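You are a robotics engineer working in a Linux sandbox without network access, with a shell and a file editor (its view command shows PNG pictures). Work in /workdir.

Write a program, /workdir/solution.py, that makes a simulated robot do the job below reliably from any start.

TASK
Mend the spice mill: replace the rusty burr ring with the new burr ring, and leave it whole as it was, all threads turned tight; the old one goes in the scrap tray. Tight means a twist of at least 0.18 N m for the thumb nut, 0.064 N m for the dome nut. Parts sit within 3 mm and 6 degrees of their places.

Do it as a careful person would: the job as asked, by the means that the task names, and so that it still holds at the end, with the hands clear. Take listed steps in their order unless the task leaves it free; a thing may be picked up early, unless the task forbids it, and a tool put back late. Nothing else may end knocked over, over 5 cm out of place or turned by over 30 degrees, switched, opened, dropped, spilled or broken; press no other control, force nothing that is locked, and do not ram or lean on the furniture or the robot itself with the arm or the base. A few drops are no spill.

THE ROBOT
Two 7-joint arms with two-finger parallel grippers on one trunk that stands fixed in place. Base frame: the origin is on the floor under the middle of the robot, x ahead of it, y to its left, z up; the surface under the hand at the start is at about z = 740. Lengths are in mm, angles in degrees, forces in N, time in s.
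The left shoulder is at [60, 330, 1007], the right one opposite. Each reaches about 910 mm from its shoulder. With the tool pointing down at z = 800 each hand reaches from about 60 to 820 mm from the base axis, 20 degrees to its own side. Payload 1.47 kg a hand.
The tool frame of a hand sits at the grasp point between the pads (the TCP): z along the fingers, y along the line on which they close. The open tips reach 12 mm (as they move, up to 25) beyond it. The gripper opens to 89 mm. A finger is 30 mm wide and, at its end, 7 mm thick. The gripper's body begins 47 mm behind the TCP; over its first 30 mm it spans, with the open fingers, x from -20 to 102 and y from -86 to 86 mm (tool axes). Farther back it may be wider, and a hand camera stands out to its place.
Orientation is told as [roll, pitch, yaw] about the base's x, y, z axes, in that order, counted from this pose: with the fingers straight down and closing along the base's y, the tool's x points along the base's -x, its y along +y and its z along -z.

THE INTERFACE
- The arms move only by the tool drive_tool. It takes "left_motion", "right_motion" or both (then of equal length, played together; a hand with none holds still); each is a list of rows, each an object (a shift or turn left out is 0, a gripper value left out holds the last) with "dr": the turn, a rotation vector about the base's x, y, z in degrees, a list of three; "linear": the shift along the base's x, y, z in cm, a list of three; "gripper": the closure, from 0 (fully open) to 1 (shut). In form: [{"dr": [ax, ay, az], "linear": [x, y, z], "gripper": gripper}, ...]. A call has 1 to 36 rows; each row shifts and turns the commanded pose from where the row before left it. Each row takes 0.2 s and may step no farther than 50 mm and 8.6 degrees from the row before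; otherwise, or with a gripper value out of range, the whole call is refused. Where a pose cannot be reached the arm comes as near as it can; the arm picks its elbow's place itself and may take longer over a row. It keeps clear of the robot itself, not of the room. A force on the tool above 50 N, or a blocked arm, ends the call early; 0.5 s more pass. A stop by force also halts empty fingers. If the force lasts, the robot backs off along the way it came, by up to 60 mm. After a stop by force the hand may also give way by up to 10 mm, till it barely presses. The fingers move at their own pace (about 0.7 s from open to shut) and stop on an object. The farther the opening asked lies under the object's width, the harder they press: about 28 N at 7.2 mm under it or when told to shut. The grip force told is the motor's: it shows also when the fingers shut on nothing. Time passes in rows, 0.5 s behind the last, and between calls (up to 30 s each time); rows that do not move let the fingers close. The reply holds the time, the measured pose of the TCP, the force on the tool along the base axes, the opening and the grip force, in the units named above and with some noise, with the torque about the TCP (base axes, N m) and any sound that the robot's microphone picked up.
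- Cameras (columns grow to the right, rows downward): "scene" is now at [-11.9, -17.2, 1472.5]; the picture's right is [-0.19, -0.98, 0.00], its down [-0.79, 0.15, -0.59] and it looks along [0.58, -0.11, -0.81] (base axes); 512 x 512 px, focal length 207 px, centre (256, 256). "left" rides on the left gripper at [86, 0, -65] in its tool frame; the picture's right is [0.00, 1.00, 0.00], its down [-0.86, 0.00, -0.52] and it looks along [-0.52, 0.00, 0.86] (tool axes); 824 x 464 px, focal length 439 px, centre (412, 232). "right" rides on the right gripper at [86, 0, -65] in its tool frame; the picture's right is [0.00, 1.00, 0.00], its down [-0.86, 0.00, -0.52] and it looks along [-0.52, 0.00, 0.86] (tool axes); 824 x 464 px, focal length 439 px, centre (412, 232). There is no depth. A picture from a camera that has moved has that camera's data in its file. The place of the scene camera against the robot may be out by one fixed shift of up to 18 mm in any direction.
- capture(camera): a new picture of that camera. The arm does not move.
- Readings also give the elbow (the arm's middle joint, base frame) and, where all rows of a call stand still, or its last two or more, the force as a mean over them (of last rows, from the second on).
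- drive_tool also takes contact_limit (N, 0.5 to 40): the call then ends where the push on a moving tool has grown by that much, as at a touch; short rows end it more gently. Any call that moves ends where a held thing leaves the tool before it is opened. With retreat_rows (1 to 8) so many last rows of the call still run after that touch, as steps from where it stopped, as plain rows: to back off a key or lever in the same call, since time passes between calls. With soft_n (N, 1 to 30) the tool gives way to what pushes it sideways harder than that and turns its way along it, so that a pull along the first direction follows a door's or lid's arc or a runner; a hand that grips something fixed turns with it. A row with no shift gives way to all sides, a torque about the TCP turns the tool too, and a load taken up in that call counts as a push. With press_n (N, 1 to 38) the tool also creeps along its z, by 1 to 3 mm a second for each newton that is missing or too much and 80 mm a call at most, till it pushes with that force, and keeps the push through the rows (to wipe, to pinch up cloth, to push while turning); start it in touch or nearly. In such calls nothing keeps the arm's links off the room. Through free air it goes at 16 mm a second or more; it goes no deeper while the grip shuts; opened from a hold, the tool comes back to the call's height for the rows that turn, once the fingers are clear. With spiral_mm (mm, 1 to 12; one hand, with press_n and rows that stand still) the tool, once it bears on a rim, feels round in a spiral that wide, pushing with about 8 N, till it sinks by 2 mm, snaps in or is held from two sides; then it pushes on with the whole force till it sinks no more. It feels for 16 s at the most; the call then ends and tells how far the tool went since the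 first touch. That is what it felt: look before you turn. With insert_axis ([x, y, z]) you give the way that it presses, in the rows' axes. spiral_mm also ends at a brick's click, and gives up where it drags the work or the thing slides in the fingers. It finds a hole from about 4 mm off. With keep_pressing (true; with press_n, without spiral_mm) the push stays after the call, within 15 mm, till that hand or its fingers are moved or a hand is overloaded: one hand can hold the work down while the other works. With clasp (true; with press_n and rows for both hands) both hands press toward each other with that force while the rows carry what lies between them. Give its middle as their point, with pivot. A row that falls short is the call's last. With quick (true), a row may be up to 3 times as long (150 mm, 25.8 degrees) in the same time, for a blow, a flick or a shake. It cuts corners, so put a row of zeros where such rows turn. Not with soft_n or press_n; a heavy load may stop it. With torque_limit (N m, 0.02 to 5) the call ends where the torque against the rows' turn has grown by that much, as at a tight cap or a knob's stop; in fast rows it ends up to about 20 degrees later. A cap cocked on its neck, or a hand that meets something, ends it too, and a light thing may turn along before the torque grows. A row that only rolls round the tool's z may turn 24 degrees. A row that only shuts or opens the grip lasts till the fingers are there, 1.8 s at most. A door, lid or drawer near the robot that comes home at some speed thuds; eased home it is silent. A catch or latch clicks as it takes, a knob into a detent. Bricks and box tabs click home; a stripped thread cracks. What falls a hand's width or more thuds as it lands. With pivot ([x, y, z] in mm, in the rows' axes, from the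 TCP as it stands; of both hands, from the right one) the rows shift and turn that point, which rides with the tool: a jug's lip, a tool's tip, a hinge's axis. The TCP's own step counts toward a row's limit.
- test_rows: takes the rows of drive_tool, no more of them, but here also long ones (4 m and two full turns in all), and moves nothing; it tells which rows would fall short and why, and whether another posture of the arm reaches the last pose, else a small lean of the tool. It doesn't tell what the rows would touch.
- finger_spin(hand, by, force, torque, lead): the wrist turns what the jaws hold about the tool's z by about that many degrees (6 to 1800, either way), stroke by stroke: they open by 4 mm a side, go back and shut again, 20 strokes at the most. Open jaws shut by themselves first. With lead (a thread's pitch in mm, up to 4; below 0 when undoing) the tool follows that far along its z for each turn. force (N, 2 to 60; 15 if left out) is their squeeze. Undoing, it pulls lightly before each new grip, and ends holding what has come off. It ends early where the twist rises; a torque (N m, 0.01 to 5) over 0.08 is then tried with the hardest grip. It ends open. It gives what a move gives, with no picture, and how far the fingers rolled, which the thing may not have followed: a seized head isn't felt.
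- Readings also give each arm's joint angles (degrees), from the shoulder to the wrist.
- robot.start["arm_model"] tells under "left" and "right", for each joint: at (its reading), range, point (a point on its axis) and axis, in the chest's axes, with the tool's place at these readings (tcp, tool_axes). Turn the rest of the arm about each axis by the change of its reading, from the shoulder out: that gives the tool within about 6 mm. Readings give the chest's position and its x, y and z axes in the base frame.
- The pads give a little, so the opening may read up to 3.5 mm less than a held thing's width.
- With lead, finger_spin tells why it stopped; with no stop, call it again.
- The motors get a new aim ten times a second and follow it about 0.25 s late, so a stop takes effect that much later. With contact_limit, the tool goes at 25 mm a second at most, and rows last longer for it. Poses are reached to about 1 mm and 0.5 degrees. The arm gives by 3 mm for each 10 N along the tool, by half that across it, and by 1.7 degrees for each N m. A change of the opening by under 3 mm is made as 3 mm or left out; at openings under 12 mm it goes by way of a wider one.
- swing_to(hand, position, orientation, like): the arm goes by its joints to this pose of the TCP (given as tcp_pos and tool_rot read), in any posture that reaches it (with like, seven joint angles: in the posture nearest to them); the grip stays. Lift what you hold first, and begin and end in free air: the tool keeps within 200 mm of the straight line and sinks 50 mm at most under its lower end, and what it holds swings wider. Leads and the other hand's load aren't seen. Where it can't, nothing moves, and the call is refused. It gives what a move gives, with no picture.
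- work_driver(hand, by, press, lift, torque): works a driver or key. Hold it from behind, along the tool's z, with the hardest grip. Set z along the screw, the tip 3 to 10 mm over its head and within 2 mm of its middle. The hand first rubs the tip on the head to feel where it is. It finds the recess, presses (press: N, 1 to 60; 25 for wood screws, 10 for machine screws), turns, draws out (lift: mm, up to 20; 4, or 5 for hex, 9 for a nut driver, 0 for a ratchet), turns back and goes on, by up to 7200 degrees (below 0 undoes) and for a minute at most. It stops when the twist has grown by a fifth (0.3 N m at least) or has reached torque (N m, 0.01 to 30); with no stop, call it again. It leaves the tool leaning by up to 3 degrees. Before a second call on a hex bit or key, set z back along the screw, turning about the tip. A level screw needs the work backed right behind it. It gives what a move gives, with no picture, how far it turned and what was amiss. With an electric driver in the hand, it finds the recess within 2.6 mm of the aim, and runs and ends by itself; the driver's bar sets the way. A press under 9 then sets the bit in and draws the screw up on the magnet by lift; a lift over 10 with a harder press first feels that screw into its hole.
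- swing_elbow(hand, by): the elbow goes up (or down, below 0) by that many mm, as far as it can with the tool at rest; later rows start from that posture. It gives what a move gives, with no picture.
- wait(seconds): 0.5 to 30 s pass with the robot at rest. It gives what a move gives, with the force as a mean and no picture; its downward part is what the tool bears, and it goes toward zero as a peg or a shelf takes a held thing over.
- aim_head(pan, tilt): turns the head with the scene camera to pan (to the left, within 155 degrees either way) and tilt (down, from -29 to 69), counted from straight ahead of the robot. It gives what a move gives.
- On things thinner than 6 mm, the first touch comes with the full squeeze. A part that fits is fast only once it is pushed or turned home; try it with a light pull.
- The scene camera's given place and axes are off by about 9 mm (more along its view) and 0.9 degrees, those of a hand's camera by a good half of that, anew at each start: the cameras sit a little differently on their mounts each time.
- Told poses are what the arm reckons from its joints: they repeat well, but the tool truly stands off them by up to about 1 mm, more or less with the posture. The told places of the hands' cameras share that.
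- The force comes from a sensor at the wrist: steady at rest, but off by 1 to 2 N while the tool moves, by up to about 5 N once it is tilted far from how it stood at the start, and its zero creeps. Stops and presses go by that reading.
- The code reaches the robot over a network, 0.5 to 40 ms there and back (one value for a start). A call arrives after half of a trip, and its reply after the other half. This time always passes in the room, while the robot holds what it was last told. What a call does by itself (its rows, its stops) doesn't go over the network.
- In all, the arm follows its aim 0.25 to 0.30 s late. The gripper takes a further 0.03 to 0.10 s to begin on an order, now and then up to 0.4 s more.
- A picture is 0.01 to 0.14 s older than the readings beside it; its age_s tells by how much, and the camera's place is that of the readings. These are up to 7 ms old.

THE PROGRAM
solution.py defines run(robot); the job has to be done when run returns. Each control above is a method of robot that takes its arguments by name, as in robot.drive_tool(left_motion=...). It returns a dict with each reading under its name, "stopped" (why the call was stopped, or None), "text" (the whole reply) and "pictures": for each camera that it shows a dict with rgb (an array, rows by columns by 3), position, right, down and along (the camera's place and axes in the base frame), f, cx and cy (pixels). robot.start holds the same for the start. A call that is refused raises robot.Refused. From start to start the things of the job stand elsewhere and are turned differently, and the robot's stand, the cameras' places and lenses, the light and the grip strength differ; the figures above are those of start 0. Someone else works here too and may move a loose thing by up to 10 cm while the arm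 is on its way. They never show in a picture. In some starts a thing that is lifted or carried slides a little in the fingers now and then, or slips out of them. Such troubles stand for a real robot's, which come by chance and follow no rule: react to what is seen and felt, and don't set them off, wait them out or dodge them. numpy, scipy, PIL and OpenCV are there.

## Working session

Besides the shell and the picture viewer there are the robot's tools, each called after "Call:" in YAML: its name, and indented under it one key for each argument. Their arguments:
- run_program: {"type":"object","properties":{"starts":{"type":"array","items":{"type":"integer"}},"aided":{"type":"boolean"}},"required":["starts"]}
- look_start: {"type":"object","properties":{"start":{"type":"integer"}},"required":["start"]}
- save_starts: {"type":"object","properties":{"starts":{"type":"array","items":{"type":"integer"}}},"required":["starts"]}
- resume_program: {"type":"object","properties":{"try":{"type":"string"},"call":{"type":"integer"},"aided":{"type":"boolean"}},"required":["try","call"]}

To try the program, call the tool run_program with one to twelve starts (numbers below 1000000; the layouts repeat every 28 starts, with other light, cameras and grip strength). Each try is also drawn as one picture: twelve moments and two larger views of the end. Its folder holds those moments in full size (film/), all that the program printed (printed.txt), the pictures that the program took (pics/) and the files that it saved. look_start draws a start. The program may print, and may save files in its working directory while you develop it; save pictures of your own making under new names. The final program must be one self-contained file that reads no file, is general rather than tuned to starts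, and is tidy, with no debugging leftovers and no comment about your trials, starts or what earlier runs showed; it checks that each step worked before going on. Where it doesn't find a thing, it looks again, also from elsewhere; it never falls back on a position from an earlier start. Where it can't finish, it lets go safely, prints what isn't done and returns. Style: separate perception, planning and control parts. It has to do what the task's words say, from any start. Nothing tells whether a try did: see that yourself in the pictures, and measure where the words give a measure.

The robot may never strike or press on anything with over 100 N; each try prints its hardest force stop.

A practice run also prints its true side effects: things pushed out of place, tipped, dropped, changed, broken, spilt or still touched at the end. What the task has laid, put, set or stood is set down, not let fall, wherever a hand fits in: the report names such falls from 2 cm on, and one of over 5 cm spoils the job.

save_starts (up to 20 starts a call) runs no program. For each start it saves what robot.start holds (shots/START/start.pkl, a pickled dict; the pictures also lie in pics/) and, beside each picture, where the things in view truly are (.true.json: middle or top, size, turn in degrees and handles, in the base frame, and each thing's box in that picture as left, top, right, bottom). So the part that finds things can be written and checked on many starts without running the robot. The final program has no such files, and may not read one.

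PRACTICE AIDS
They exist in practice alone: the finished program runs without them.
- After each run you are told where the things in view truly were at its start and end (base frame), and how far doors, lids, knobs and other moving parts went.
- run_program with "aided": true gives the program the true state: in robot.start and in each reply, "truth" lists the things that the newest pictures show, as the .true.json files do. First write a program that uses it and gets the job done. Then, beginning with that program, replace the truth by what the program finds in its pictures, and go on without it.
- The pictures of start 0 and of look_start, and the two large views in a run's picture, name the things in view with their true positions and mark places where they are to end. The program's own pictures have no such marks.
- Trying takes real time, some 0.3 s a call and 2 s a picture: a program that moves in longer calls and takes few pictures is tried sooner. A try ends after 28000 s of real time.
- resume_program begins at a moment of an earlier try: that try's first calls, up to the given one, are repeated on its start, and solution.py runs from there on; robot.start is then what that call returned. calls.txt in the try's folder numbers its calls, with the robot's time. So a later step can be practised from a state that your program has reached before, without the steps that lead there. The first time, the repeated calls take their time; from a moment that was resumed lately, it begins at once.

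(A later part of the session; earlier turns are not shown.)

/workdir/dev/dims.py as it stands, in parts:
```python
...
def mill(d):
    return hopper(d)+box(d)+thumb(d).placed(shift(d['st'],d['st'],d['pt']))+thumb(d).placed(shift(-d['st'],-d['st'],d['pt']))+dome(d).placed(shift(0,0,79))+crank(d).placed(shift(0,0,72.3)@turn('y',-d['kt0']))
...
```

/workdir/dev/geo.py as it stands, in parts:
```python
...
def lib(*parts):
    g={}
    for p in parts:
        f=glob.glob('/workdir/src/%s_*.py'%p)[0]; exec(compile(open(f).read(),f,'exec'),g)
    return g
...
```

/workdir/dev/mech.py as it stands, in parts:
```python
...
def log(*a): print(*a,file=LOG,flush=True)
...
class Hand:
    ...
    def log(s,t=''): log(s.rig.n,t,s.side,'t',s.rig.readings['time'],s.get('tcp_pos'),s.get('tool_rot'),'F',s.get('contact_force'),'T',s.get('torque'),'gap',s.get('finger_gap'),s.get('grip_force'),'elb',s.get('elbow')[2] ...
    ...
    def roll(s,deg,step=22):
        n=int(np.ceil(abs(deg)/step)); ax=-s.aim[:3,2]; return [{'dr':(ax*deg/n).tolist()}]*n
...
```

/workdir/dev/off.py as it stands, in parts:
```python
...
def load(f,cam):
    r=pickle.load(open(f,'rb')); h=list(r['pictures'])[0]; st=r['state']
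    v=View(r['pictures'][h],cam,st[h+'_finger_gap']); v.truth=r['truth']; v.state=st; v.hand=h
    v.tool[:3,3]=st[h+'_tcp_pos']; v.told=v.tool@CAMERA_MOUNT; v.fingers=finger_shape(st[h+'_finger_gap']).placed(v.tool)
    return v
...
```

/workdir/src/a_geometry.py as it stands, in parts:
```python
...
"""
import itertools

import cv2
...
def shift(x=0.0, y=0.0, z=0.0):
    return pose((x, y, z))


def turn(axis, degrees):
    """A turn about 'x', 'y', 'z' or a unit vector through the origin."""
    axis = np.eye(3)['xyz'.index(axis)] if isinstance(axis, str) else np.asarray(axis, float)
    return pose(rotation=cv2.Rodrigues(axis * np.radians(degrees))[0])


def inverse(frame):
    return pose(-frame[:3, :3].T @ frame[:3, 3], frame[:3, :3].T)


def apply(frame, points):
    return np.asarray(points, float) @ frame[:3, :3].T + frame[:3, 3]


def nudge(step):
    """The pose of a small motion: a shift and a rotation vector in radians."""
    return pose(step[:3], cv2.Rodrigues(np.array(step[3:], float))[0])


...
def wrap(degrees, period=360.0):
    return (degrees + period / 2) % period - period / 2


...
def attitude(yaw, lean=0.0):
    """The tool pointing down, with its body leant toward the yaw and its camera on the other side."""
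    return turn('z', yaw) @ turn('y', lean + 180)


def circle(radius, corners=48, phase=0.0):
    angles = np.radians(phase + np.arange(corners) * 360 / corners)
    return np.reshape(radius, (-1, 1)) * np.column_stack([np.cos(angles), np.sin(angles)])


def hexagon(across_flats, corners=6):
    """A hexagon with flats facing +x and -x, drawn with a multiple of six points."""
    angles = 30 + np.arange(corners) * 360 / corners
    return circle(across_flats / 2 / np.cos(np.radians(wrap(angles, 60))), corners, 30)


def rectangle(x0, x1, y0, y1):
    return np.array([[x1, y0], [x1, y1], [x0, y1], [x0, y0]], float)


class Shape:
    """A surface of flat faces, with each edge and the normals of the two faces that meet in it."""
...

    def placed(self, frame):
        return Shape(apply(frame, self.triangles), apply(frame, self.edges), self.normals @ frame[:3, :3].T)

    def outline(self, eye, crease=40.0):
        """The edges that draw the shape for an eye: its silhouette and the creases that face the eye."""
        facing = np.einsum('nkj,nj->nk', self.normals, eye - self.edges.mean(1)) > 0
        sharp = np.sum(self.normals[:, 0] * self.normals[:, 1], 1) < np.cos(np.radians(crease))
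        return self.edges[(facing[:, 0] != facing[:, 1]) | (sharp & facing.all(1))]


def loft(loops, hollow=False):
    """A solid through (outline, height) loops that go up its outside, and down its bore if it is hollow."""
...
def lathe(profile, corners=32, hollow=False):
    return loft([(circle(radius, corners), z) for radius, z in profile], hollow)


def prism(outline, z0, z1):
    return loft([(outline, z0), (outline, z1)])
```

View /workdir/dev/v.png

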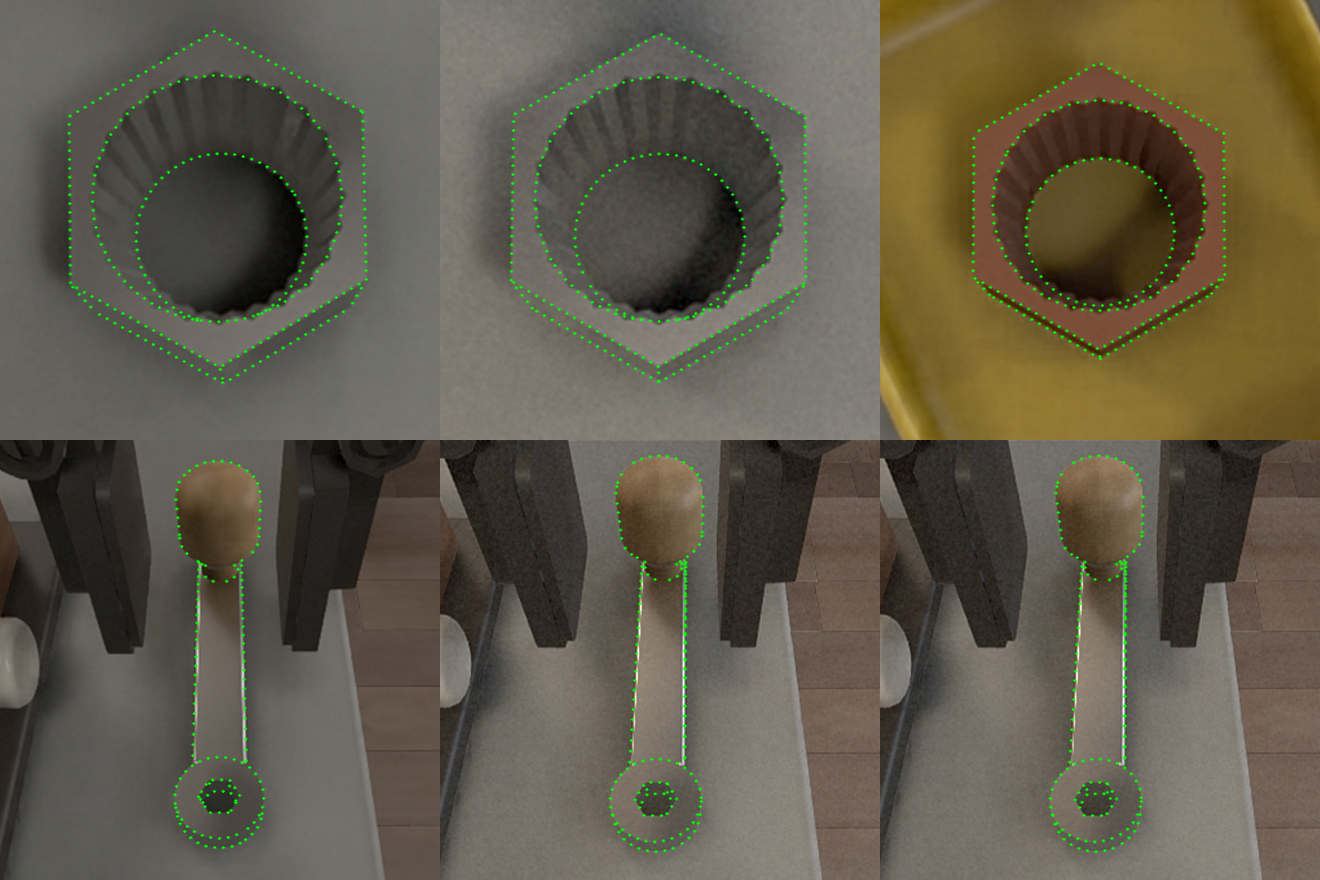

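```bash
cd /workdir; python - <<'E'
import cv2,numpy as np,pickle
ims=[]
for s in (4,16,17,22):
    st=pickle.load(open(f'shots/{s}/start.pkl','rb')); ims.append(cv2.resize(st['pictures']['scene']['rgb'],(420,420),interpolation=cv2.INTER_AREA))
f=cv2.imread('runs/017_start24/film.png'); print(f.shape)
import glob
fs=sorted(glob.glob('runs/017_start24/film/*')); print(fs[-3:])
a=cv2.imread(fs[5]); b=cv2.imread(fs[-1]); 
row=np.hstack([cv2.resize(x,(840,int(840*x.shape[0]/x.shape[1])))[:560] for x in (a,a)]) 
cv2.imwrite('dev/v.png',np.vstack([np.hstack(ims)[:,:,::-1],np.hstack([cv2.resize(x,(840,560)) for x in (a,b)])]))
r=pickle.load(open('shots/0/start.pkl','rb'))['arm_model']['right']
print({k:np.round(np.array(r[k],float),2).tolist() for k in ('at','axis')})
for s in range(0,28,4):
    r=pickle.load(open(f'shots/{s}/start.pkl','rb')); print(s,r['left_tcp_pos'],r['right_tcp_pos'],r['right_joint angles'],r['chest position'])
E
```

```text
(1000, 1280, 3)
['runs/017_start24/film/09_307s.png', 'runs/017_start24/film/10_378s.png', 'runs/017_start24/film/11_454s.png']
{'at': [95.71, -40.32, -55.61, 112.62, -32.39, 92.58, -134.24], 'axis': [[0.0, 0.0, 1.0], [-1.0, -0.1, 0.0], [0.06, -0.64, 0.76], [-0.62, 0.57, 0.53], [0.69, 0.72, 0.04], [-0.72, 0.69, -0.0], [0.0, -0.0, -1.0]]}
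0 [383.7, 79.5, 1108.7] [438.0, -222.1, 1083.3] [95.7, -40.3, -55.6, 112.6, -32.4, 92.6, -134.2] [-0.1, 0.1, 1007.1]
4 [377.3, 104.1, 1074.7] [335.0, -202.6, 1149.6] [67.0, -36.4, -25.8, 114.6, -15.3, 98.7, -136.7] [0.1, -0.2, 1007.1]
8 [379.8, 264.7, 1091.5] [381.2, -90.7, 1094.1] [49.2, -15.3, -10.6, 111.7, -2.8, 83.3, -140.8] [-0.1, -0.2, 1007.2]
12 [310.3, 240.1, 1152.5] [489.7, -74.7, 1077.4] [20.2, 4.2, 11.0, 93.9, -0.8, 82.0, -148.7] [-0.0, 0.1, 1006.8]
16 [329.2, 211.3, 1141.8] [386.8, -57.3, 1076.2] [36.2, -10.3, 3.3, 110.1, 0.6, 80.3, -140.8] [0.1, -0.1, 1007.0]
20 [360.8, 152.0, 1144.9] [345.3, -184.2, 1162.6] [65.4, -31.2, -24.9, 109.8, -12.7, 98.8, -138.1] [0.2, 0.0, 1006.9]
24 [342.4, 189.9, 1148.4] [374.6, -112.1, 1091.4] [55.6, -19.4, -17.1, 115.1, -5.6, 83.5, -140.0] [-0.0, -0.0, 1007.0]
```

View /workdir/dev/v.png

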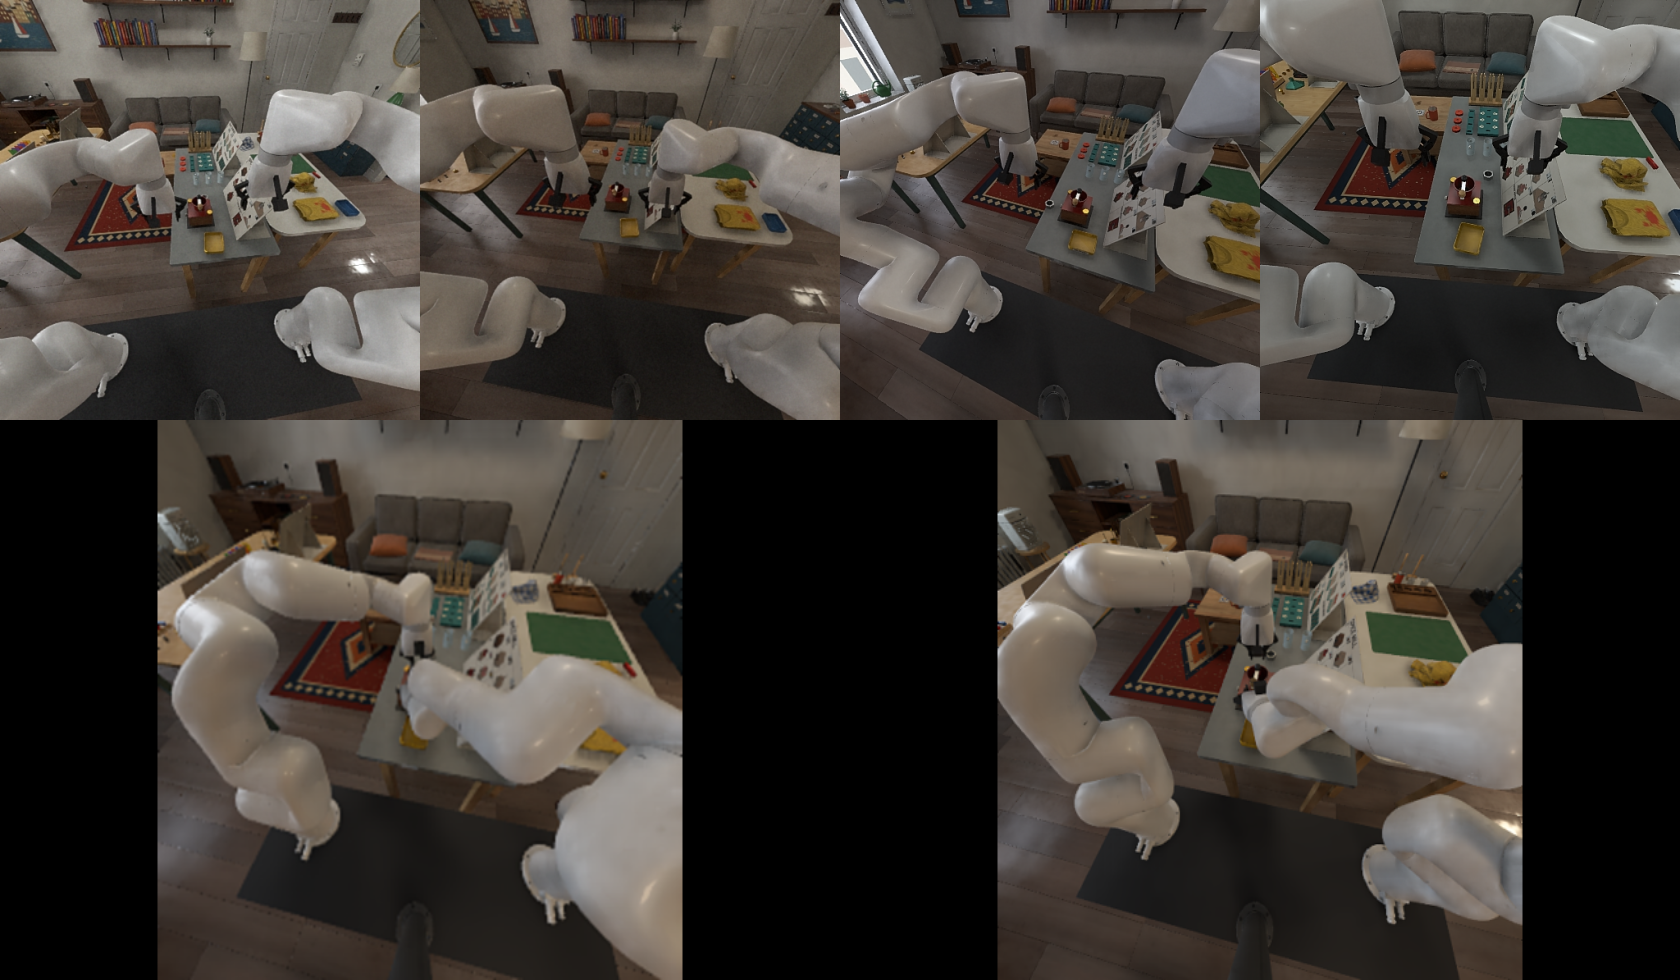

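```bash
cd /workdir; cat > src/b_things.py <<'E'


# ======================================================================================
# The things of the job. The mill's frame lies on its axis, in the top of the wooden box;
# a part's frame lies on its axis, in its underside.
# ======================================================================================

BOX_HEIGHT = 82.0
STUDS = ((52.0, 52.0), (-52.0, -52.0))
STUD_HEIGHT = 18.0
PLATE = 4.0
BOSS_TOP = 72.0
HUB_HEIGHT = 7.0
SPINDLE_TOP = 90.5
SOCKET_DEPTH = 12.0
RING_HEIGHT = 26.0
KNOB = np.array([-80.0, 0.0, 26.0])
TRAY_FLOOR = 4.0


def dome_profile(radius, z0, z1):
    return [(radius * np.cos(a), z0 + (z1 - z0) * np.sin(a)) for a in np.radians([0, 20, 40, 60, 80])]


def rounded_rectangle(x, y, radius):
    arc = circle(radius, 16)
    corners = np.roll(rectangle(radius - x, x - radius, radius - y, y - radius), -1, 0)
    return np.concatenate([arc[np.arange(4 * k, 4 * k + 5) % 16] + corner for k, corner in enumerate(corners)])


def box_shape():
    wall, socket = circle(66 / np.cos(np.radians(wrap(np.arange(24) * 15.0, 90))), 24), hexagon(44.8, 24)
    socket = np.roll(socket, 2, 0)
    shape = loft([(wall, 8 - BOX_HEIGHT), (wall, 0), (socket, 0), (socket, -SOCKET_DEPTH)])
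    return shape + prism(rectangle(-80, 80, -80, 80), -BOX_HEIGHT, 8 - BOX_HEIGHT)


def hopper_shape():
    shape = prism(rectangle(-65, 65, -65, 65), 0, PLATE)
    for stud in STUDS:
        shape += lathe([(4, PLATE - 0.1), (4, PLATE + 0.05)], 16).placed(shift(*stud))
    shape += lathe([(30.5, PLATE), (30.5, 23.5), (43, 50), (43, 56), (39.8, 56), (28, 23.5), (28, PLATE)], 40, True)
    shape += prism(rectangle(-40, 40, -5.1, 5.1), 51, 55.9)
    return shape + lathe([(11, 48), (11, BOSS_TOP), (5.6, BOSS_TOP), (5.6, 48)], 24, True)


def crank_shape():
    hub, hole = circle(11, 24, 30), hexagon(8.8, 24)
    shape = loft([(hub, 0), (hub, 6.7), (hole, 6.7), (hole, 0)], True)
    shape += prism(rectangle(-88, -8, -7, 7), 0.6, 5.8)
    knob = lathe([(5.8, 5.8), (5.8, 10.8), (12, 18.4)] + dome_profile(12, 32.8, 39.8), 24)
    return shape + knob.placed(shift(KNOB[0]))


def spindle_shape():
    shank = hexagon(8.4, 24)
    cone, shaft, thread, tip = (circle(radius, 24, 30) for radius in (14.5, 5, 3, 2.7))
    return loft([(cone, -SOCKET_DEPTH), (shaft, 9), (shaft, 73), (shank, 73), (shank, 78.2), (thread, 78.2),
                 (thread, SPINDLE_TOP - 0.7), (tip, SPINDLE_TOP)])


BOX = box_shape()
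STUD = lathe([(3, 0), (3, STUD_HEIGHT - 0.7), (2.7, STUD_HEIGHT)], 16)
HOPPER = hopper_shape()
CRANK = crank_shape()
SPINDLE = spindle_shape()
THUMB_NUT = lathe([(6.3, 0), (6.3, 4), (13.2, 4), (13.2, 14), (3.25, 14), (3.25, 0)], 32, True)
DOME_NUT = lathe([(12, 0)] + dome_profile(12, 12, 20), 24)
RING = loft([(hexagon(44, 36), 0), (hexagon(44, 36), RING_HEIGHT), (circle(18.6, 36, 30), RING_HEIGHT),
             (circle(15, 36, 30), 0)], True)
TRAY = loft([(rounded_rectangle(60, 50, 12), 0), (rounded_rectangle(60, 50, 12), 25),
             (rounded_rectangle(57, 47, 9), 25), (rounded_rectangle(57, 47, 9), TRAY_FLOOR)])


def tip_depth(gap):
    """How far the fingertips reach beyond the TCP at this opening."""
    return float(np.interp(gap, [0, 14, 25, 36, 49, 67, 89], [24.3, 25.4, 25.1, 24.5, 23.2, 19.4, 12.2]))


def finger_shape(gap):
    """Both fingers with their knuckles in the tool's frame."""
    tip, inner, knuckle = tip_depth(gap), gap / 2 - 0.5, float(np.interp(gap, [30, 89], [68, 88]))
    finger = loft([(rectangle(-15.5, 15.5, inner, outer), z) for outer, z in (
        (knuckle, -70), (knuckle, tip - 58), (inner + 18, tip - 42), (inner + 14, tip - 18), (inner + 8.5, tip - 17),
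        (inner + 8.5, tip))])
    return finger + finger.placed(turn('z', 180))


def hand_shape(gap):
    """The fingers, the gripper's body with its camera, and the wrist."""
    shape = finger_shape(gap)
    for x0, x1, y, z0, z1 in ((-24, 24, 48, -150, -46), (-52, -20, 25, -110, -75), (20, 102, 18, -85, -50),
                              (-45, 45, 45, -300, -150)):
        shape += prism(rectangle(x0, x1, -y, y), z0, z1)
    return shape


class Thing:
    """Something in the scene. It lies by itself, or rides on a carrier: another thing or a hand."""

    def __init__(self, name, shape, period=360):
        self.name, self.shape, self.period = name, shape, period
        self.carrier = self.local = None

    @property
    def pose(self):
        return self.local if self.carrier is None else self.carrier.pose @ self.local

    def put(self, frame, carrier=None):
        self.carrier = carrier
        self.local = frame if carrier is None else inverse(carrier.pose) @ frame

    def rides_on(self, other):
        return self is other or (isinstance(self.carrier, Thing) and self.carrier.rides_on(other))


class Part(Thing):
    """A part that comes off the mill.

    It sits on its base at a height, and is clear of it once it has been lifted by its rise.
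    Its grips are poses of the tool in its own frame, and its width is what lies between the pads.
    """

    def __init__(self, name, shape, period, base, height, rise, width, grips):
        super().__init__(name, shape, period)
        self.base, self.height, self.rise, self.width, self.grips = base, height, rise, width, grips

    @property
    def seat(self):
        return self.base.pose @ shift(z=self.height)


class Nut(Part):
    """A nut with a 1 mm thread. It is turned home to a firm twist, well above the one that counts as tight."""

    def __init__(self, name, shape, base, height, rise, width, grip_height, tight, firm):
        super().__init__(name, shape, 0, base, height, rise, width, grips_from_above(grip_height))
        self.grip_height, self.tight, self.firm = grip_height, tight, firm
        self.twist = 0.0


def grips_from_above(height):
    return [shift(z=height) @ attitude(yaw) for yaw in range(0, 360, 30)]


def ring_grips():
    """Grips on two flats, with the hand leant over so that the spindle passes the gripper's body."""
    return [shift(z=RING_HEIGHT) @ attitude(yaw, lean) @ shift(6, 0, -17)
            for lean in (40, 48) for yaw in range(30, 390, 60)]
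E
cat > src/c_vision.py <<'E'


# ======================================================================================
# Perception: pictures, and the fitting of shapes to their edges
# ======================================================================================

CAMERA_MOUNT = shift(86, 0, -65) @ turn('y', -31.0) @ turn('z', 90)


class Camera:
    """How a hand's camera truly sits against its mount."""

    def __init__(self):
        self.error = np.eye(4)
        self.calibrated = False


class View:
    """One picture of a hand's camera, with the fingers that hide a part of it."""

    def __init__(self, picture, camera, tcp, gap):
        axes = np.column_stack([picture['right'], picture['down'], picture['along']])
        self.tool = pose(tcp, Rotation.from_matrix(axes).as_matrix() @ CAMERA_MOUNT[:3, :3].T)
        self.camera = camera
        self.focal = float(picture['f'])
        self.centre = np.array([picture['cx'], picture['cy']], float) - 0.5
        self.fingers = finger_shape(gap).placed(self.tool)
        self.tones, self.contrast = tones_of(np.asarray(picture['rgb'], np.float32))
        self.size = np.array(self.contrast.shape[::-1])

    @property
    def pose(self):
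        return self.tool @ CAMERA_MOUNT @ self.camera.error

    @property
    def eye(self):
        return self.pose[:3, 3]

    def project(self, points):
        local = apply(inverse(self.pose), points)
        return local[..., :2] / np.maximum(local[..., 2:], 1.0) * self.focal + self.centre

    def scale(self, point):
        """Pixels to the mm at a point."""
        return self.focal / max(apply(inverse(self.pose), point)[2], 50.0)

    def contains(self, pixels, border=4):
        return np.all((pixels >= border) & (pixels <= self.size - 1 - border), -1)

    def silhouette(self, shapes, margin=3):
        """The pixels that show the fingers or one of the shapes."""
        mask = np.zeros(self.contrast.shape, np.uint8)
        for shape in [self.fingers, *shapes]:
            for corners in np.clip(self.project(shape.triangles), -9000, 9000).round().astype(np.int32):
                cv2.fillConvexPoly(mask, corners, 1)
        return cv2.dilate(mask, np.ones((2 * margin + 1,) * 2, np.uint8)) > 0

    def hidden(self, points, shapes, slack=1.0):
        """Which points lie behind the fingers or one of the shapes."""
        triangles = np.concatenate([shape.triangles for shape in [self.fingers, *shapes]]) - self.eye
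        normals = np.cross(triangles[:, 1] - triangles[:, 0], triangles[:, 2] - triangles[:, 0])
        offsets = np.sum(normals * triangles[:, 0], 1)
        triangles, normals, offsets = (values[offsets < 0] for values in (triangles, normals, offsets))
        rays = points - self.eye
        rays *= 1 - slack / np.linalg.norm(rays, axis=1, keepdims=True)
        covered = rays @ normals.T < offsets
        for k in range(3):
            covered &= rays @ np.cross(triangles[:, k], triangles[:, k - 1]).T >= 0
        return covered.any(1)

    def edge_field(self, others=None):
        """At each pixel, the direction of its edge as a vector of twice the angle; blank on the other shapes."""
        dx, dy = (cv2.Sobel(self.tones, -1, *order) / 4 for order in ((1, 0), (0, 1)))
        xx, yy, xy = ((first * second).sum(2) for first, second in ((dx, dx), (dy, dy), (dx, dy)))
        field = np.dstack([xx - yy, 2 * xy]) / (xx + yy + (1.5 * self.contrast) ** 2)[..., None]
        if others is not None:
            field[self.silhouette(others, 2)] = 0
        return field


def tones_of(rgb):
    """Lightness and two colour differences on a log scale, and the step in them that stands out of the grain."""
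    smooth = cv2.GaussianBlur(rgb, (0, 0), 0.7) + 14
    red, green, blue = np.moveaxis(np.log(smooth), 2, 0)
    tones = np.dstack([(red + green + blue) / 3, 0.9 * (red - green), 0.6 * (green - blue)])
    level = cv2.blur(smooth.mean(2), (7, 7))
    grain = np.median(np.linalg.norm(tones[2:] - tones[:-2], axis=2) * level[1:-1])
    return tones, np.hypot(0.022, 1.5 * grain / level).astype(np.float32)


def sample(image, pixels):
    """Reads an image between its pixels; outside of it, zeros."""
    flat = np.asarray(pixels, np.float32).reshape(-1, 2)
    rows = np.concatenate([flat, np.zeros((256 - len(flat) % 256, 2), np.float32)]).reshape(-1, 256, 2)
    values = cv2.remap(image, rows, None, cv2.INTER_LINEAR)
    return values.reshape(-1, *image.shape[2:])[:len(flat)].reshape(*pixels.shape[:-1], *image.shape[2:])


class Trace:
    """Points along the edges that draw a shape in a view, in the shape's own frame.

    Where the other shapes are given, only points that the picture shows are kept.
    """

    def __init__(self, view, shape, frame, others=None, most=500):
        self.view = view
        edges = shape.outline(apply(inverse(frame), view.eye))
        ends = view.project(apply(frame, edges))
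        lengths = np.minimum(np.linalg.norm(ends[:, 1] - ends[:, 0], axis=1), 300)
        reached = np.cumsum(lengths)
        marks = np.arange(0.1, reached[-1], max(2.5, reached[-1] / most))
        index = np.searchsorted(reached, marks)
        along = edges[index, 1] - edges[index, 0]
        points = edges[index, 1] - along * ((reached[index] - marks) / lengths[index])[:, None]
        placed = apply(frame, points)
        shown = view.contains(view.project(placed)) | (others is None)
        shown[shown] = ~view.hidden(placed[shown], [shape.placed(frame), *(others or [])])
        self.points = points[shown]
        self.tangents = (along / np.linalg.norm(along, axis=1, keepdims=True))[shown]

    def __len__(self):
        return len(self.points)

    def pixels(self, frame):
        """Where the points fall in the picture, and the directions across their edges."""
        pixels = self.view.project(apply(frame, self.points))
        along = self.view.project(apply(frame, self.points + 0.2 * self.tangents)) - pixels
        along /= np.linalg.norm(along, axis=1, keepdims=True) + 1e-9
        return pixels, along[:, ::-1] * [1, -1]

    def agreement(self, frame, shifts, field):
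        """For each shift of the frame, how well an edge field runs along the points."""
        x, y = self.pixels(frame)[1].T
        values = sample(field, self.view.project(apply(frame, self.points) + shifts[:, None]))
        return (values[..., 0] @ (x * x - y * y) + values[..., 1] @ (2 * x * y)) / (len(self) + 10)

    def match(self, frame, reach):
        """Finds each point's nearest clear edge; keeps its line in the picture and a weight."""
        pixels, self.across = self.pixels(frame)
        offsets = np.arange(-reach - 1.5, reach + 1.51, 0.5)
        lines = np.clip(pixels[:, None] + offsets[:, None] * self.across[:, None], 1, self.view.size - 2)
        along = self.across[:, None, ::-1] * [1, -1]
        tones = sum(sample(self.view.tones, lines + side * along) for side in (-1, 0, 1)) / 3
        strength = np.linalg.norm(tones[:, 4:] - tones[:, :-4], axis=2)
        before, here, after, offsets = strength[:, :-2], strength[:, 1:-1], strength[:, 2:], offsets[3:-3]
        contrast = sample(self.view.contrast, pixels)[:, None] + 1e-3
        clear = here ** 2 / (here ** 2 + contrast ** 2) * ((here >= before) & (here > after))
        best = np.argmax(clear * np.exp(-0.5 * (offsets / (0.7 * reach)) ** 2), 1)
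        before, here, after, self.weights = (values[np.arange(len(best)), best]
                                             for values in (before, here, after, clear))
        found = offsets[best] + 0.25 * (before - after) / np.minimum(before - 2 * here + after, -1e-6)
        self.levels = np.sum(pixels * self.across, 1) + np.where(self.weights > 0, found, 0)

    def misses(self, frame):
        return np.sum(self.view.project(apply(frame, self.points)) * self.across, 1) - self.levels

    def support(self, frame):
        """For each point, from 0 to 1, how clearly an edge passes through it."""
        self.match(frame, 2.5)
        return self.weights * np.exp(-0.5 * (self.misses(frame) / 0.9) ** 2)


Sighting = collections.namedtuple('Sighting', 'pose support points')


def sighting(traces, frame):
    support = np.concatenate([trace.support(frame) for trace in traces])
    return Sighting(frame, float(support.sum() / (len(support) + 8)), len(support))


def robust_fit(misses, start, spread, weights, scale):
    """Reweighted least squares on small parameters, which are expected within their spread of zero."""
    free = np.flatnonzero(spread)
    base = misses(start)
    slopes = np.column_stack([(misses(start + 1e-4 * unit) - base) / 1e-4 for unit in np.eye(len(start))[free]])
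    springs = 3 / spread[free] ** 2
    step = np.zeros(len(free))
    for _ in range(5):
        trust = weights / (1 + ((base + slopes @ step) / scale) ** 2) ** 2
        normal = slopes.T @ (slopes * trust[:, None]) + np.diag(springs)
        step = np.linalg.solve(normal, -springs * start[free] - slopes.T @ (trust * base))
    result = start.copy()
    result[free] += step
    return result


def freedom(shifts, turns):
    """How far a pose may be off: three shifts in mm and three turns in degrees; 0 holds it fast."""
    return np.concatenate([shifts, np.radians(turns)])


LEVEL = freedom((8, 8, 0), (0, 0, 10))


def fit(views, shape, frame, spread=LEVEL, others=(), pivot=None, reaches=(5, 4, 3, 2, 2)):
    """Moves a shape onto the edges in the views, along and about the axes of a pivot or its own."""
    pivot = frame if pivot is None else pivot

    def moved(change):
        return pivot @ nudge(change) @ inverse(pivot) @ frame

    change = np.zeros(6)
    for turn_number, reach in enumerate(reaches):
        if turn_number % 3 == 0:
            traces = [Trace(view, shape, moved(change), others) for view in views]
        for trace in traces:
            trace.match(moved(change), reach)
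        change = robust_fit(lambda trial: np.concatenate([trace.misses(moved(trial)) for trace in traces]), change,
                            spread, np.concatenate([trace.weights for trace in traces]), reach / 2.5)
    return sighting(traces, moved(change))


def grid(*spans):
    """All combinations of steps; each span is (reach, step)."""
    axes = [np.arange(-round(reach / step), round(reach / step) + 1) * step for reach, step in spans]
    return np.stack(np.meshgrid(*axes, indexing='ij'), -1).reshape(-1, len(axes))


def sweep(view, shape, frames, shifts, field, others=None):
    """For each of the frames, its best shift on an edge field; gives (agreement, frame), the best first."""
    found = []
    for frame in frames:
        scores = Trace(view, shape, frame, others, 160).agreement(frame, shifts, field)
        found.append((scores.max(), pose(shifts[scores.argmax()]) @ frame))
    return sorted(found, key=lambda entry: -entry[0])


def blurred(field, pixels):
    return cv2.GaussianBlur(field, (0, 0), max(pixels, 1.0))


def search_step(shape):
    """The steps, in mm and in degrees, that a search for this shape may take."""
    step = float(np.clip(shape.radius / 9, 1.5, 6))
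    return step, float(np.degrees(2 * step / shape.radius))


def fit_nearby(view, shape, frame, reach, swing, spread=LEVEL, others=()):
    """Finds a shape that has moved in its plane by up to a reach in mm and a swing in degrees."""
    step, turn_step = search_step(shape)
    step = min(step, reach / 3)
    field = blurred(view.edge_field(), step * view.scale(frame[:3, 3]))
    frames = [frame @ turn('z', yaw) for (yaw,) in grid((swing, turn_step))]
    guesses = sweep(view, shape, frames, grid((reach, step), (reach, step), (0, 1)), field, others)
    return max((fit([view], shape, guess, spread, others) for guess in [frame, guesses[0][1]]),
               key=lambda seen: seen.support)


def search(views, shape, stances, centre, reach, others=(), possible=None):
    """Searches a square of a level plane for a shape in one of its stances; gives sightings, the best first."""
    step, _ = search_step(shape)
    tile = 100.0
    shifts = grid((tile / 2, step), (tile / 2, step), (0, 1))
    guesses = []
    for view in views:
        field, found = view.edge_field(others), []
        for middle in centre + grid((reach, tile), (reach, tile), (0, 1)):
            places = shifts if possible is None else shifts[possible(middle + shifts)]
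            places = places[view.contains(view.project(middle + places))]
            if len(places):
                frames = [pose(middle) @ stance for stance in stances]
                found += sweep(view, shape, frames, places, blurred(field, step * view.scale(middle)))[:2]
        guesses += sorted(found, key=lambda entry: -entry[0])[:4]
    sightings = [fit(views, shape, guess, LEVEL, others, pose(guess[:3, 3]), (7, 5, 4, 3, 2, 2))
                 for _, guess in guesses]
    return sorted(sightings, key=lambda seen: -seen.support)


def calibrate(views, shape, frame, others):
    """Finds the camera's error together with the pose of an upright shape that it saw from several sides."""
    camera = views[0].camera
    traces = [own_trace(view, shape, frame, others) for view in views]
    spread = np.concatenate([freedom((8, 8, 15), (1.5, 1.5, 1.5)), freedom((30, 30, 10), (0, 0, 10))])

    def misses(change):
        camera.error = nudge(change[:6])
        return np.concatenate([trace.misses(frame @ nudge(change[6:])) for trace in traces])

    change = np.zeros(12)
    for reach in (30, 12, 6, 3, 2, 2, 2):
        if reach <= 3:
            traces = [Trace(view, shape, frame @ nudge(change[6:]), others) for view in views]
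            for trace in traces:
                trace.match(frame @ nudge(change[6:]), reach)
        change = robust_fit(misses, change, spread, np.concatenate([trace.weights for trace in traces]), reach / 2.5)
        misses(change)
    return sighting(traces, frame @ nudge(change[6:]))


def own_trace(view, shape, frame, others):
    """Matches a shape's edges in one view, wherever the camera's unknown error has put them."""
    field = view.edge_field()
    ray = apply(inverse(view.pose), frame[:3, 3])
    axes = view.pose[:3, :3] @ np.column_stack([[1, 0, 0], [0, 1, 0], ray / ray[2]])
    for reach, step, blur in ((24, 2.4, 4.0), (4, 0.8, 1.5)):
        shifts = grid((reach, step), (reach, step), (1.3 * reach, 2 * step)) @ axes.T
        frame = sweep(view, shape, [frame], shifts, blurred(field, blur), others)[0][1]
    frame = fit([view], shape, frame, freedom((5, 5, 5), (2, 2, 3)), others).pose
    trace = Trace(view, shape, frame, others)
    trace.match(frame, 2)
    return trace
E
python - <<'E'
import re
s=open('/workdir/src/a_geometry.py').read()
s=s.replace("import itertools\n","import collections\nimport functools\n")
s=s.replace('''    def placed(self, frame):
        return Shape(''','''    @functools.cached_property
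    def radius(self):
        """Half the largest extent."""
        return float(np.ptp(self.edges.reshape(-1, 3), axis=0).max() / 2)

    @functools.cached_property
    def middle(self):
        return (self.edges.min((0, 1)) + self.edges.max((0, 1))) / 2

    @functools.cached_property
    def points(self):
        """Points all over the surface, about 8 mm apart."""
        weights = np.array([(i, j, 12 - i - j) for i in range(13) for j in range(13 - i)]) / 12
        points = (weights @ self.triangles).reshape(-1, 3)
        points = points[np.argsort(-np.linalg.norm(points - self.middle, axis=1))]
        return points[np.unique(np.floor(points / 8).astype(int), axis=0, return_index=True)[1]]

    def placed(self, frame):
        return Shape(''')
open('/workdir/src/a_geometry.py','w').write(s)
E
cd dev; python - <<'E'
from geo import *
g=lib('a','b','c'); globals().update(g)
for n in ('BOX','HOPPER','CRANK','SPINDLE','THUMB_NUT','DOME_NUT','RING','TRAY'): s=g[n]; print(n,len(s.triangles),len(s.points),s.radius,search_step(s),np.isnan(s.normals).any())
print(len(hand_shape(35).points))
E
```

```text
BOX 208 1725 80.0 (6.0, 8.594366926962348) False
HOPPER 912 700 65.0 (6.0, 10.577682371645968) False
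CRANK 592 88 51.5 (5.722222222222222, 12.732395447351628) False
SPINDLE 384 88 51.25 (5.694444444444445, 12.732395447351628) False
THUMB_NUT 384 32 13.2 (1.5, 13.021768071155075) False
DOME_NUT 288 44 12.0 (1.5, 14.32394487827058) False
RING 288 136 25.40341184434353 (2.82260131603817, 12.732395447351626) False
TRAY 160 459 60.0 (6.0, 11.459155902616466) False
1913
```

```bash
cd /workdir; ls src dev; wc -l src/*.py dev/*.py; cat src/a_geometry.py
```

```text
dev:
base.py
cal10.npy
cal12.npy
cal13.npy
cal23.npy
cal24.npy
cal38.npy
cal41.npy
cal51.npy
cams0.pkl
d.pkl
d2.pkl
d2.py
dimfit.py
dims.py
e1.py
e10.py
e11.py
e12.py
e2.py
e3.py
e4.py
e5.py
e6.py
e7.py
e8.py
e9.py
f1.py
f2.py
f3.py
f4.py
geo.py
lay.py
lay2.py
lg.py
m0.png
m12.png
m16.png
m20.png
m24.png
m4.png
m8.png
mech.py
mont.py
off.py
show.py
v.png
v2.png

src:
a_geometry.py
b_things.py
c_vision.py
  169 src/a_geometry.py
  149 src/b_things.py
  301 src/c_vision.py
   58 dev/base.py
   46 dev/d2.py
   30 dev/dimfit.py
   76 dev/dims.py
   13 dev/e1.py
   26 dev/e10.py
   28 dev/e11.py
   27 dev/e12.py
   14 dev/e2.py
   17 dev/e3.py
   21 dev/e4.py
   24 dev/e5.py
   14 dev/e6.py
   30 dev/e7.py
   15 dev/e8.py
   25 dev/e9.py
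   16 dev/f1.py
   16 dev/f2.py
   26 dev/f3.py
   28 dev/f4.py
   28 dev/geo.py
   10 dev/lay.py
   12 dev/lay2.py
   13 dev/lg.py
  153 dev/mech.py
   10 dev/mont.py
   62 dev/off.py
   14 dev/show.py
 1471 total
"""Mends the spice mill: takes it apart, swaps the burr ring and puts it together again.

Parts of this file: geometry and the shapes of things, perception, planning, control, and the job.
Lengths are in mm, angles in degrees, forces in N; poses are 4 x 4 matrices.
"""
import collections
import functools

import cv2
import numpy as np
from scipy import ndimage
from scipy.spatial.transform import Rotation

# ======================================================================================
# Geometry
# ======================================================================================

UP = np.array([0.0, 0.0, 1.0])


def pose(position=(0, 0, 0), rotation=None):
    result = np.eye(4)
    result[:3, 3] = position
    if rotation is not None:
        result[:3, :3] = rotation
    return result


def shift(x=0.0, y=0.0, z=0.0):
    return pose((x, y, z))


def turn(axis, degrees):
    """A turn about 'x', 'y', 'z' or a unit vector through the origin."""
    axis = np.eye(3)['xyz'.index(axis)] if isinstance(axis, str) else np.asarray(axis, float)
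    return pose(rotation=cv2.Rodrigues(axis * np.radians(degrees))[0])


def inverse(frame):
    return pose(-frame[:3, :3].T @ frame[:3, 3], frame[:3, :3].T)


def apply(frame, points):
    return np.asarray(points, float) @ frame[:3, :3].T + frame[:3, 3]


def nudge(step):
    """The pose of a small motion: a shift and a rotation vector in radians."""
    return pose(step[:3], cv2.Rodrigues(np.array(step[3:], float))[0])


def turn_between(first, second):
    """The rotation vector, in degrees and base axes, from one pose to another."""
    return Rotation.from_matrix(second[:3, :3] @ first[:3, :3].T).as_rotvec(degrees=True)


def distance(first, second):
    return float(np.linalg.norm(first[:3, 3] - second[:3, 3]))


def wrap(degrees, period=360.0):
    return (degrees + period / 2) % period - period / 2


def bearing(vector):
    return float(np.degrees(np.arctan2(vector[1], vector[0])))


def heading(degrees):
    return np.array([np.cos(np.radians(degrees)), np.sin(np.radians(degrees)), 0.0])


def yaw_of(frame):
    return bearing(frame[:3, 1]) - 90


def tilt_of(frame):
    return float(np.degrees(np.arccos(np.clip(frame[2, 2], -1, 1))))


def upright(position, yaw=0.0):
    return pose(position) @ turn('z', yaw)


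def attitude(yaw, lean=0.0):
    """The tool pointing down, with its body leant toward the yaw and its camera on the other side."""
    return turn('z', yaw) @ turn('y', lean + 180)


def circle(radius, corners=48, phase=0.0):
    angles = np.radians(phase + np.arange(corners) * 360 / corners)
    return np.reshape(radius, (-1, 1)) * np.column_stack([np.cos(angles), np.sin(angles)])


def hexagon(across_flats, corners=6):
    """A hexagon with flats facing +x and -x, drawn with a multiple of six points."""
    angles = 30 + np.arange(corners) * 360 / corners
    return circle(across_flats / 2 / np.cos(np.radians(wrap(angles, 60))), corners, 30)


def rectangle(x0, x1, y0, y1):
    return np.array([[x1, y0], [x1, y1], [x0, y1], [x0, y0]], float)


class Shape:
    """A surface of flat faces, with each edge and the normals of the two faces that meet in it."""

    def __init__(self, triangles, edges, normals):
        self.triangles, self.edges, self.normals = triangles, edges, normals

    def __add__(self, other):
        return Shape(np.concatenate([self.triangles, other.triangles]), np.concatenate([self.edges, other.edges]),
                     np.concatenate([self.normals, other.normals]))

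    def radius(self):
        """Half the largest extent."""
        return float(np.ptp(self.edges.reshape(-1, 3), axis=0).max() / 2)

    def middle(self):
        return (self.edges.min((0, 1)) + self.edges.max((0, 1))) / 2

    def points(self):
        """Points all over the surface, about 8 mm apart."""
        weights = np.array([(i, j, 12 - i - j) for i in range(13) for j in range(13 - i)]) / 12
        points = (weights @ self.triangles).reshape(-1, 3)
        points = points[np.argsort(-np.linalg.norm(points - self.middle, axis=1))]
        return points[np.unique(np.floor(points / 8).astype(int), axis=0, return_index=True)[1]]

    def placed(self, frame):
        return Shape(apply(frame, self.triangles), apply(frame, self.edges), self.normals @ frame[:3, :3].T)

    def outline(self, eye, crease=40.0):
        """The edges that draw the shape for an eye: its silhouette and the creases that face the eye."""
        facing = np.einsum('nkj,nj->nk', self.normals, eye - self.edges.mean(1)) > 0
        sharp = np.sum(self.normals[:, 0] * self.normals[:, 1], 1) < np.cos(np.radians(crease))
        return self.edges[(facing[:, 0] != facing[:, 1]) | (sharp & facing.all(1))]


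def loft(loops, hollow=False):
    """A solid through (outline, height) loops that go up its outside, and down its bore if it is hollow."""
    rings = [np.column_stack([outline, np.full(len(outline), float(z))]) for outline, z in loops]
    if hollow:
        rings = [rings[-1]] + rings + [rings[0]]
    else:
        rings = [np.broadcast_to(rings[0].mean(0), rings[0].shape)] + rings
        rings.append(np.broadcast_to(rings[-1].mean(0), rings[-1].shape))
    rings = np.array(rings)
    ahead = np.roll(rings, -1, 1)
    a, b, c, d = rings[:-1], ahead[:-1], ahead[1:], rings[1:]
    normals = np.cross(c - a, d - b)
    normals /= np.linalg.norm(normals, axis=2, keepdims=True)
    first = 1 if hollow else 0
    edges = [np.stack([a[1:], b[1:]], 2), np.stack([a[first:], d[first:]], 2)]
    sides = [np.stack([normals[:-1], normals[1:]], 2), np.stack([normals, np.roll(normals, 1, 1)], 2)[first:]]
    triangles = np.concatenate([np.stack(corners, 2)[first:] for corners in ((a, b, c), (a, c, d))]).reshape(-1, 3, 3)
    areas = np.linalg.norm(np.cross(triangles[:, 1] - triangles[:, 0], triangles[:, 2] - triangles[:, 0]), axis=1)
    return Shape(triangles[areas > 1e-6], np.concatenate(edges).reshape(-1, 2, 3),
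                 np.concatenate(sides).reshape(-1, 2, 3))


def lathe(profile, corners=32, hollow=False):
    return loft([(circle(radius, corners), z) for radius, z in profile], hollow)


def prism(outline, z0, z1):
    return loft([(outline, z0), (outline, z1)])
```

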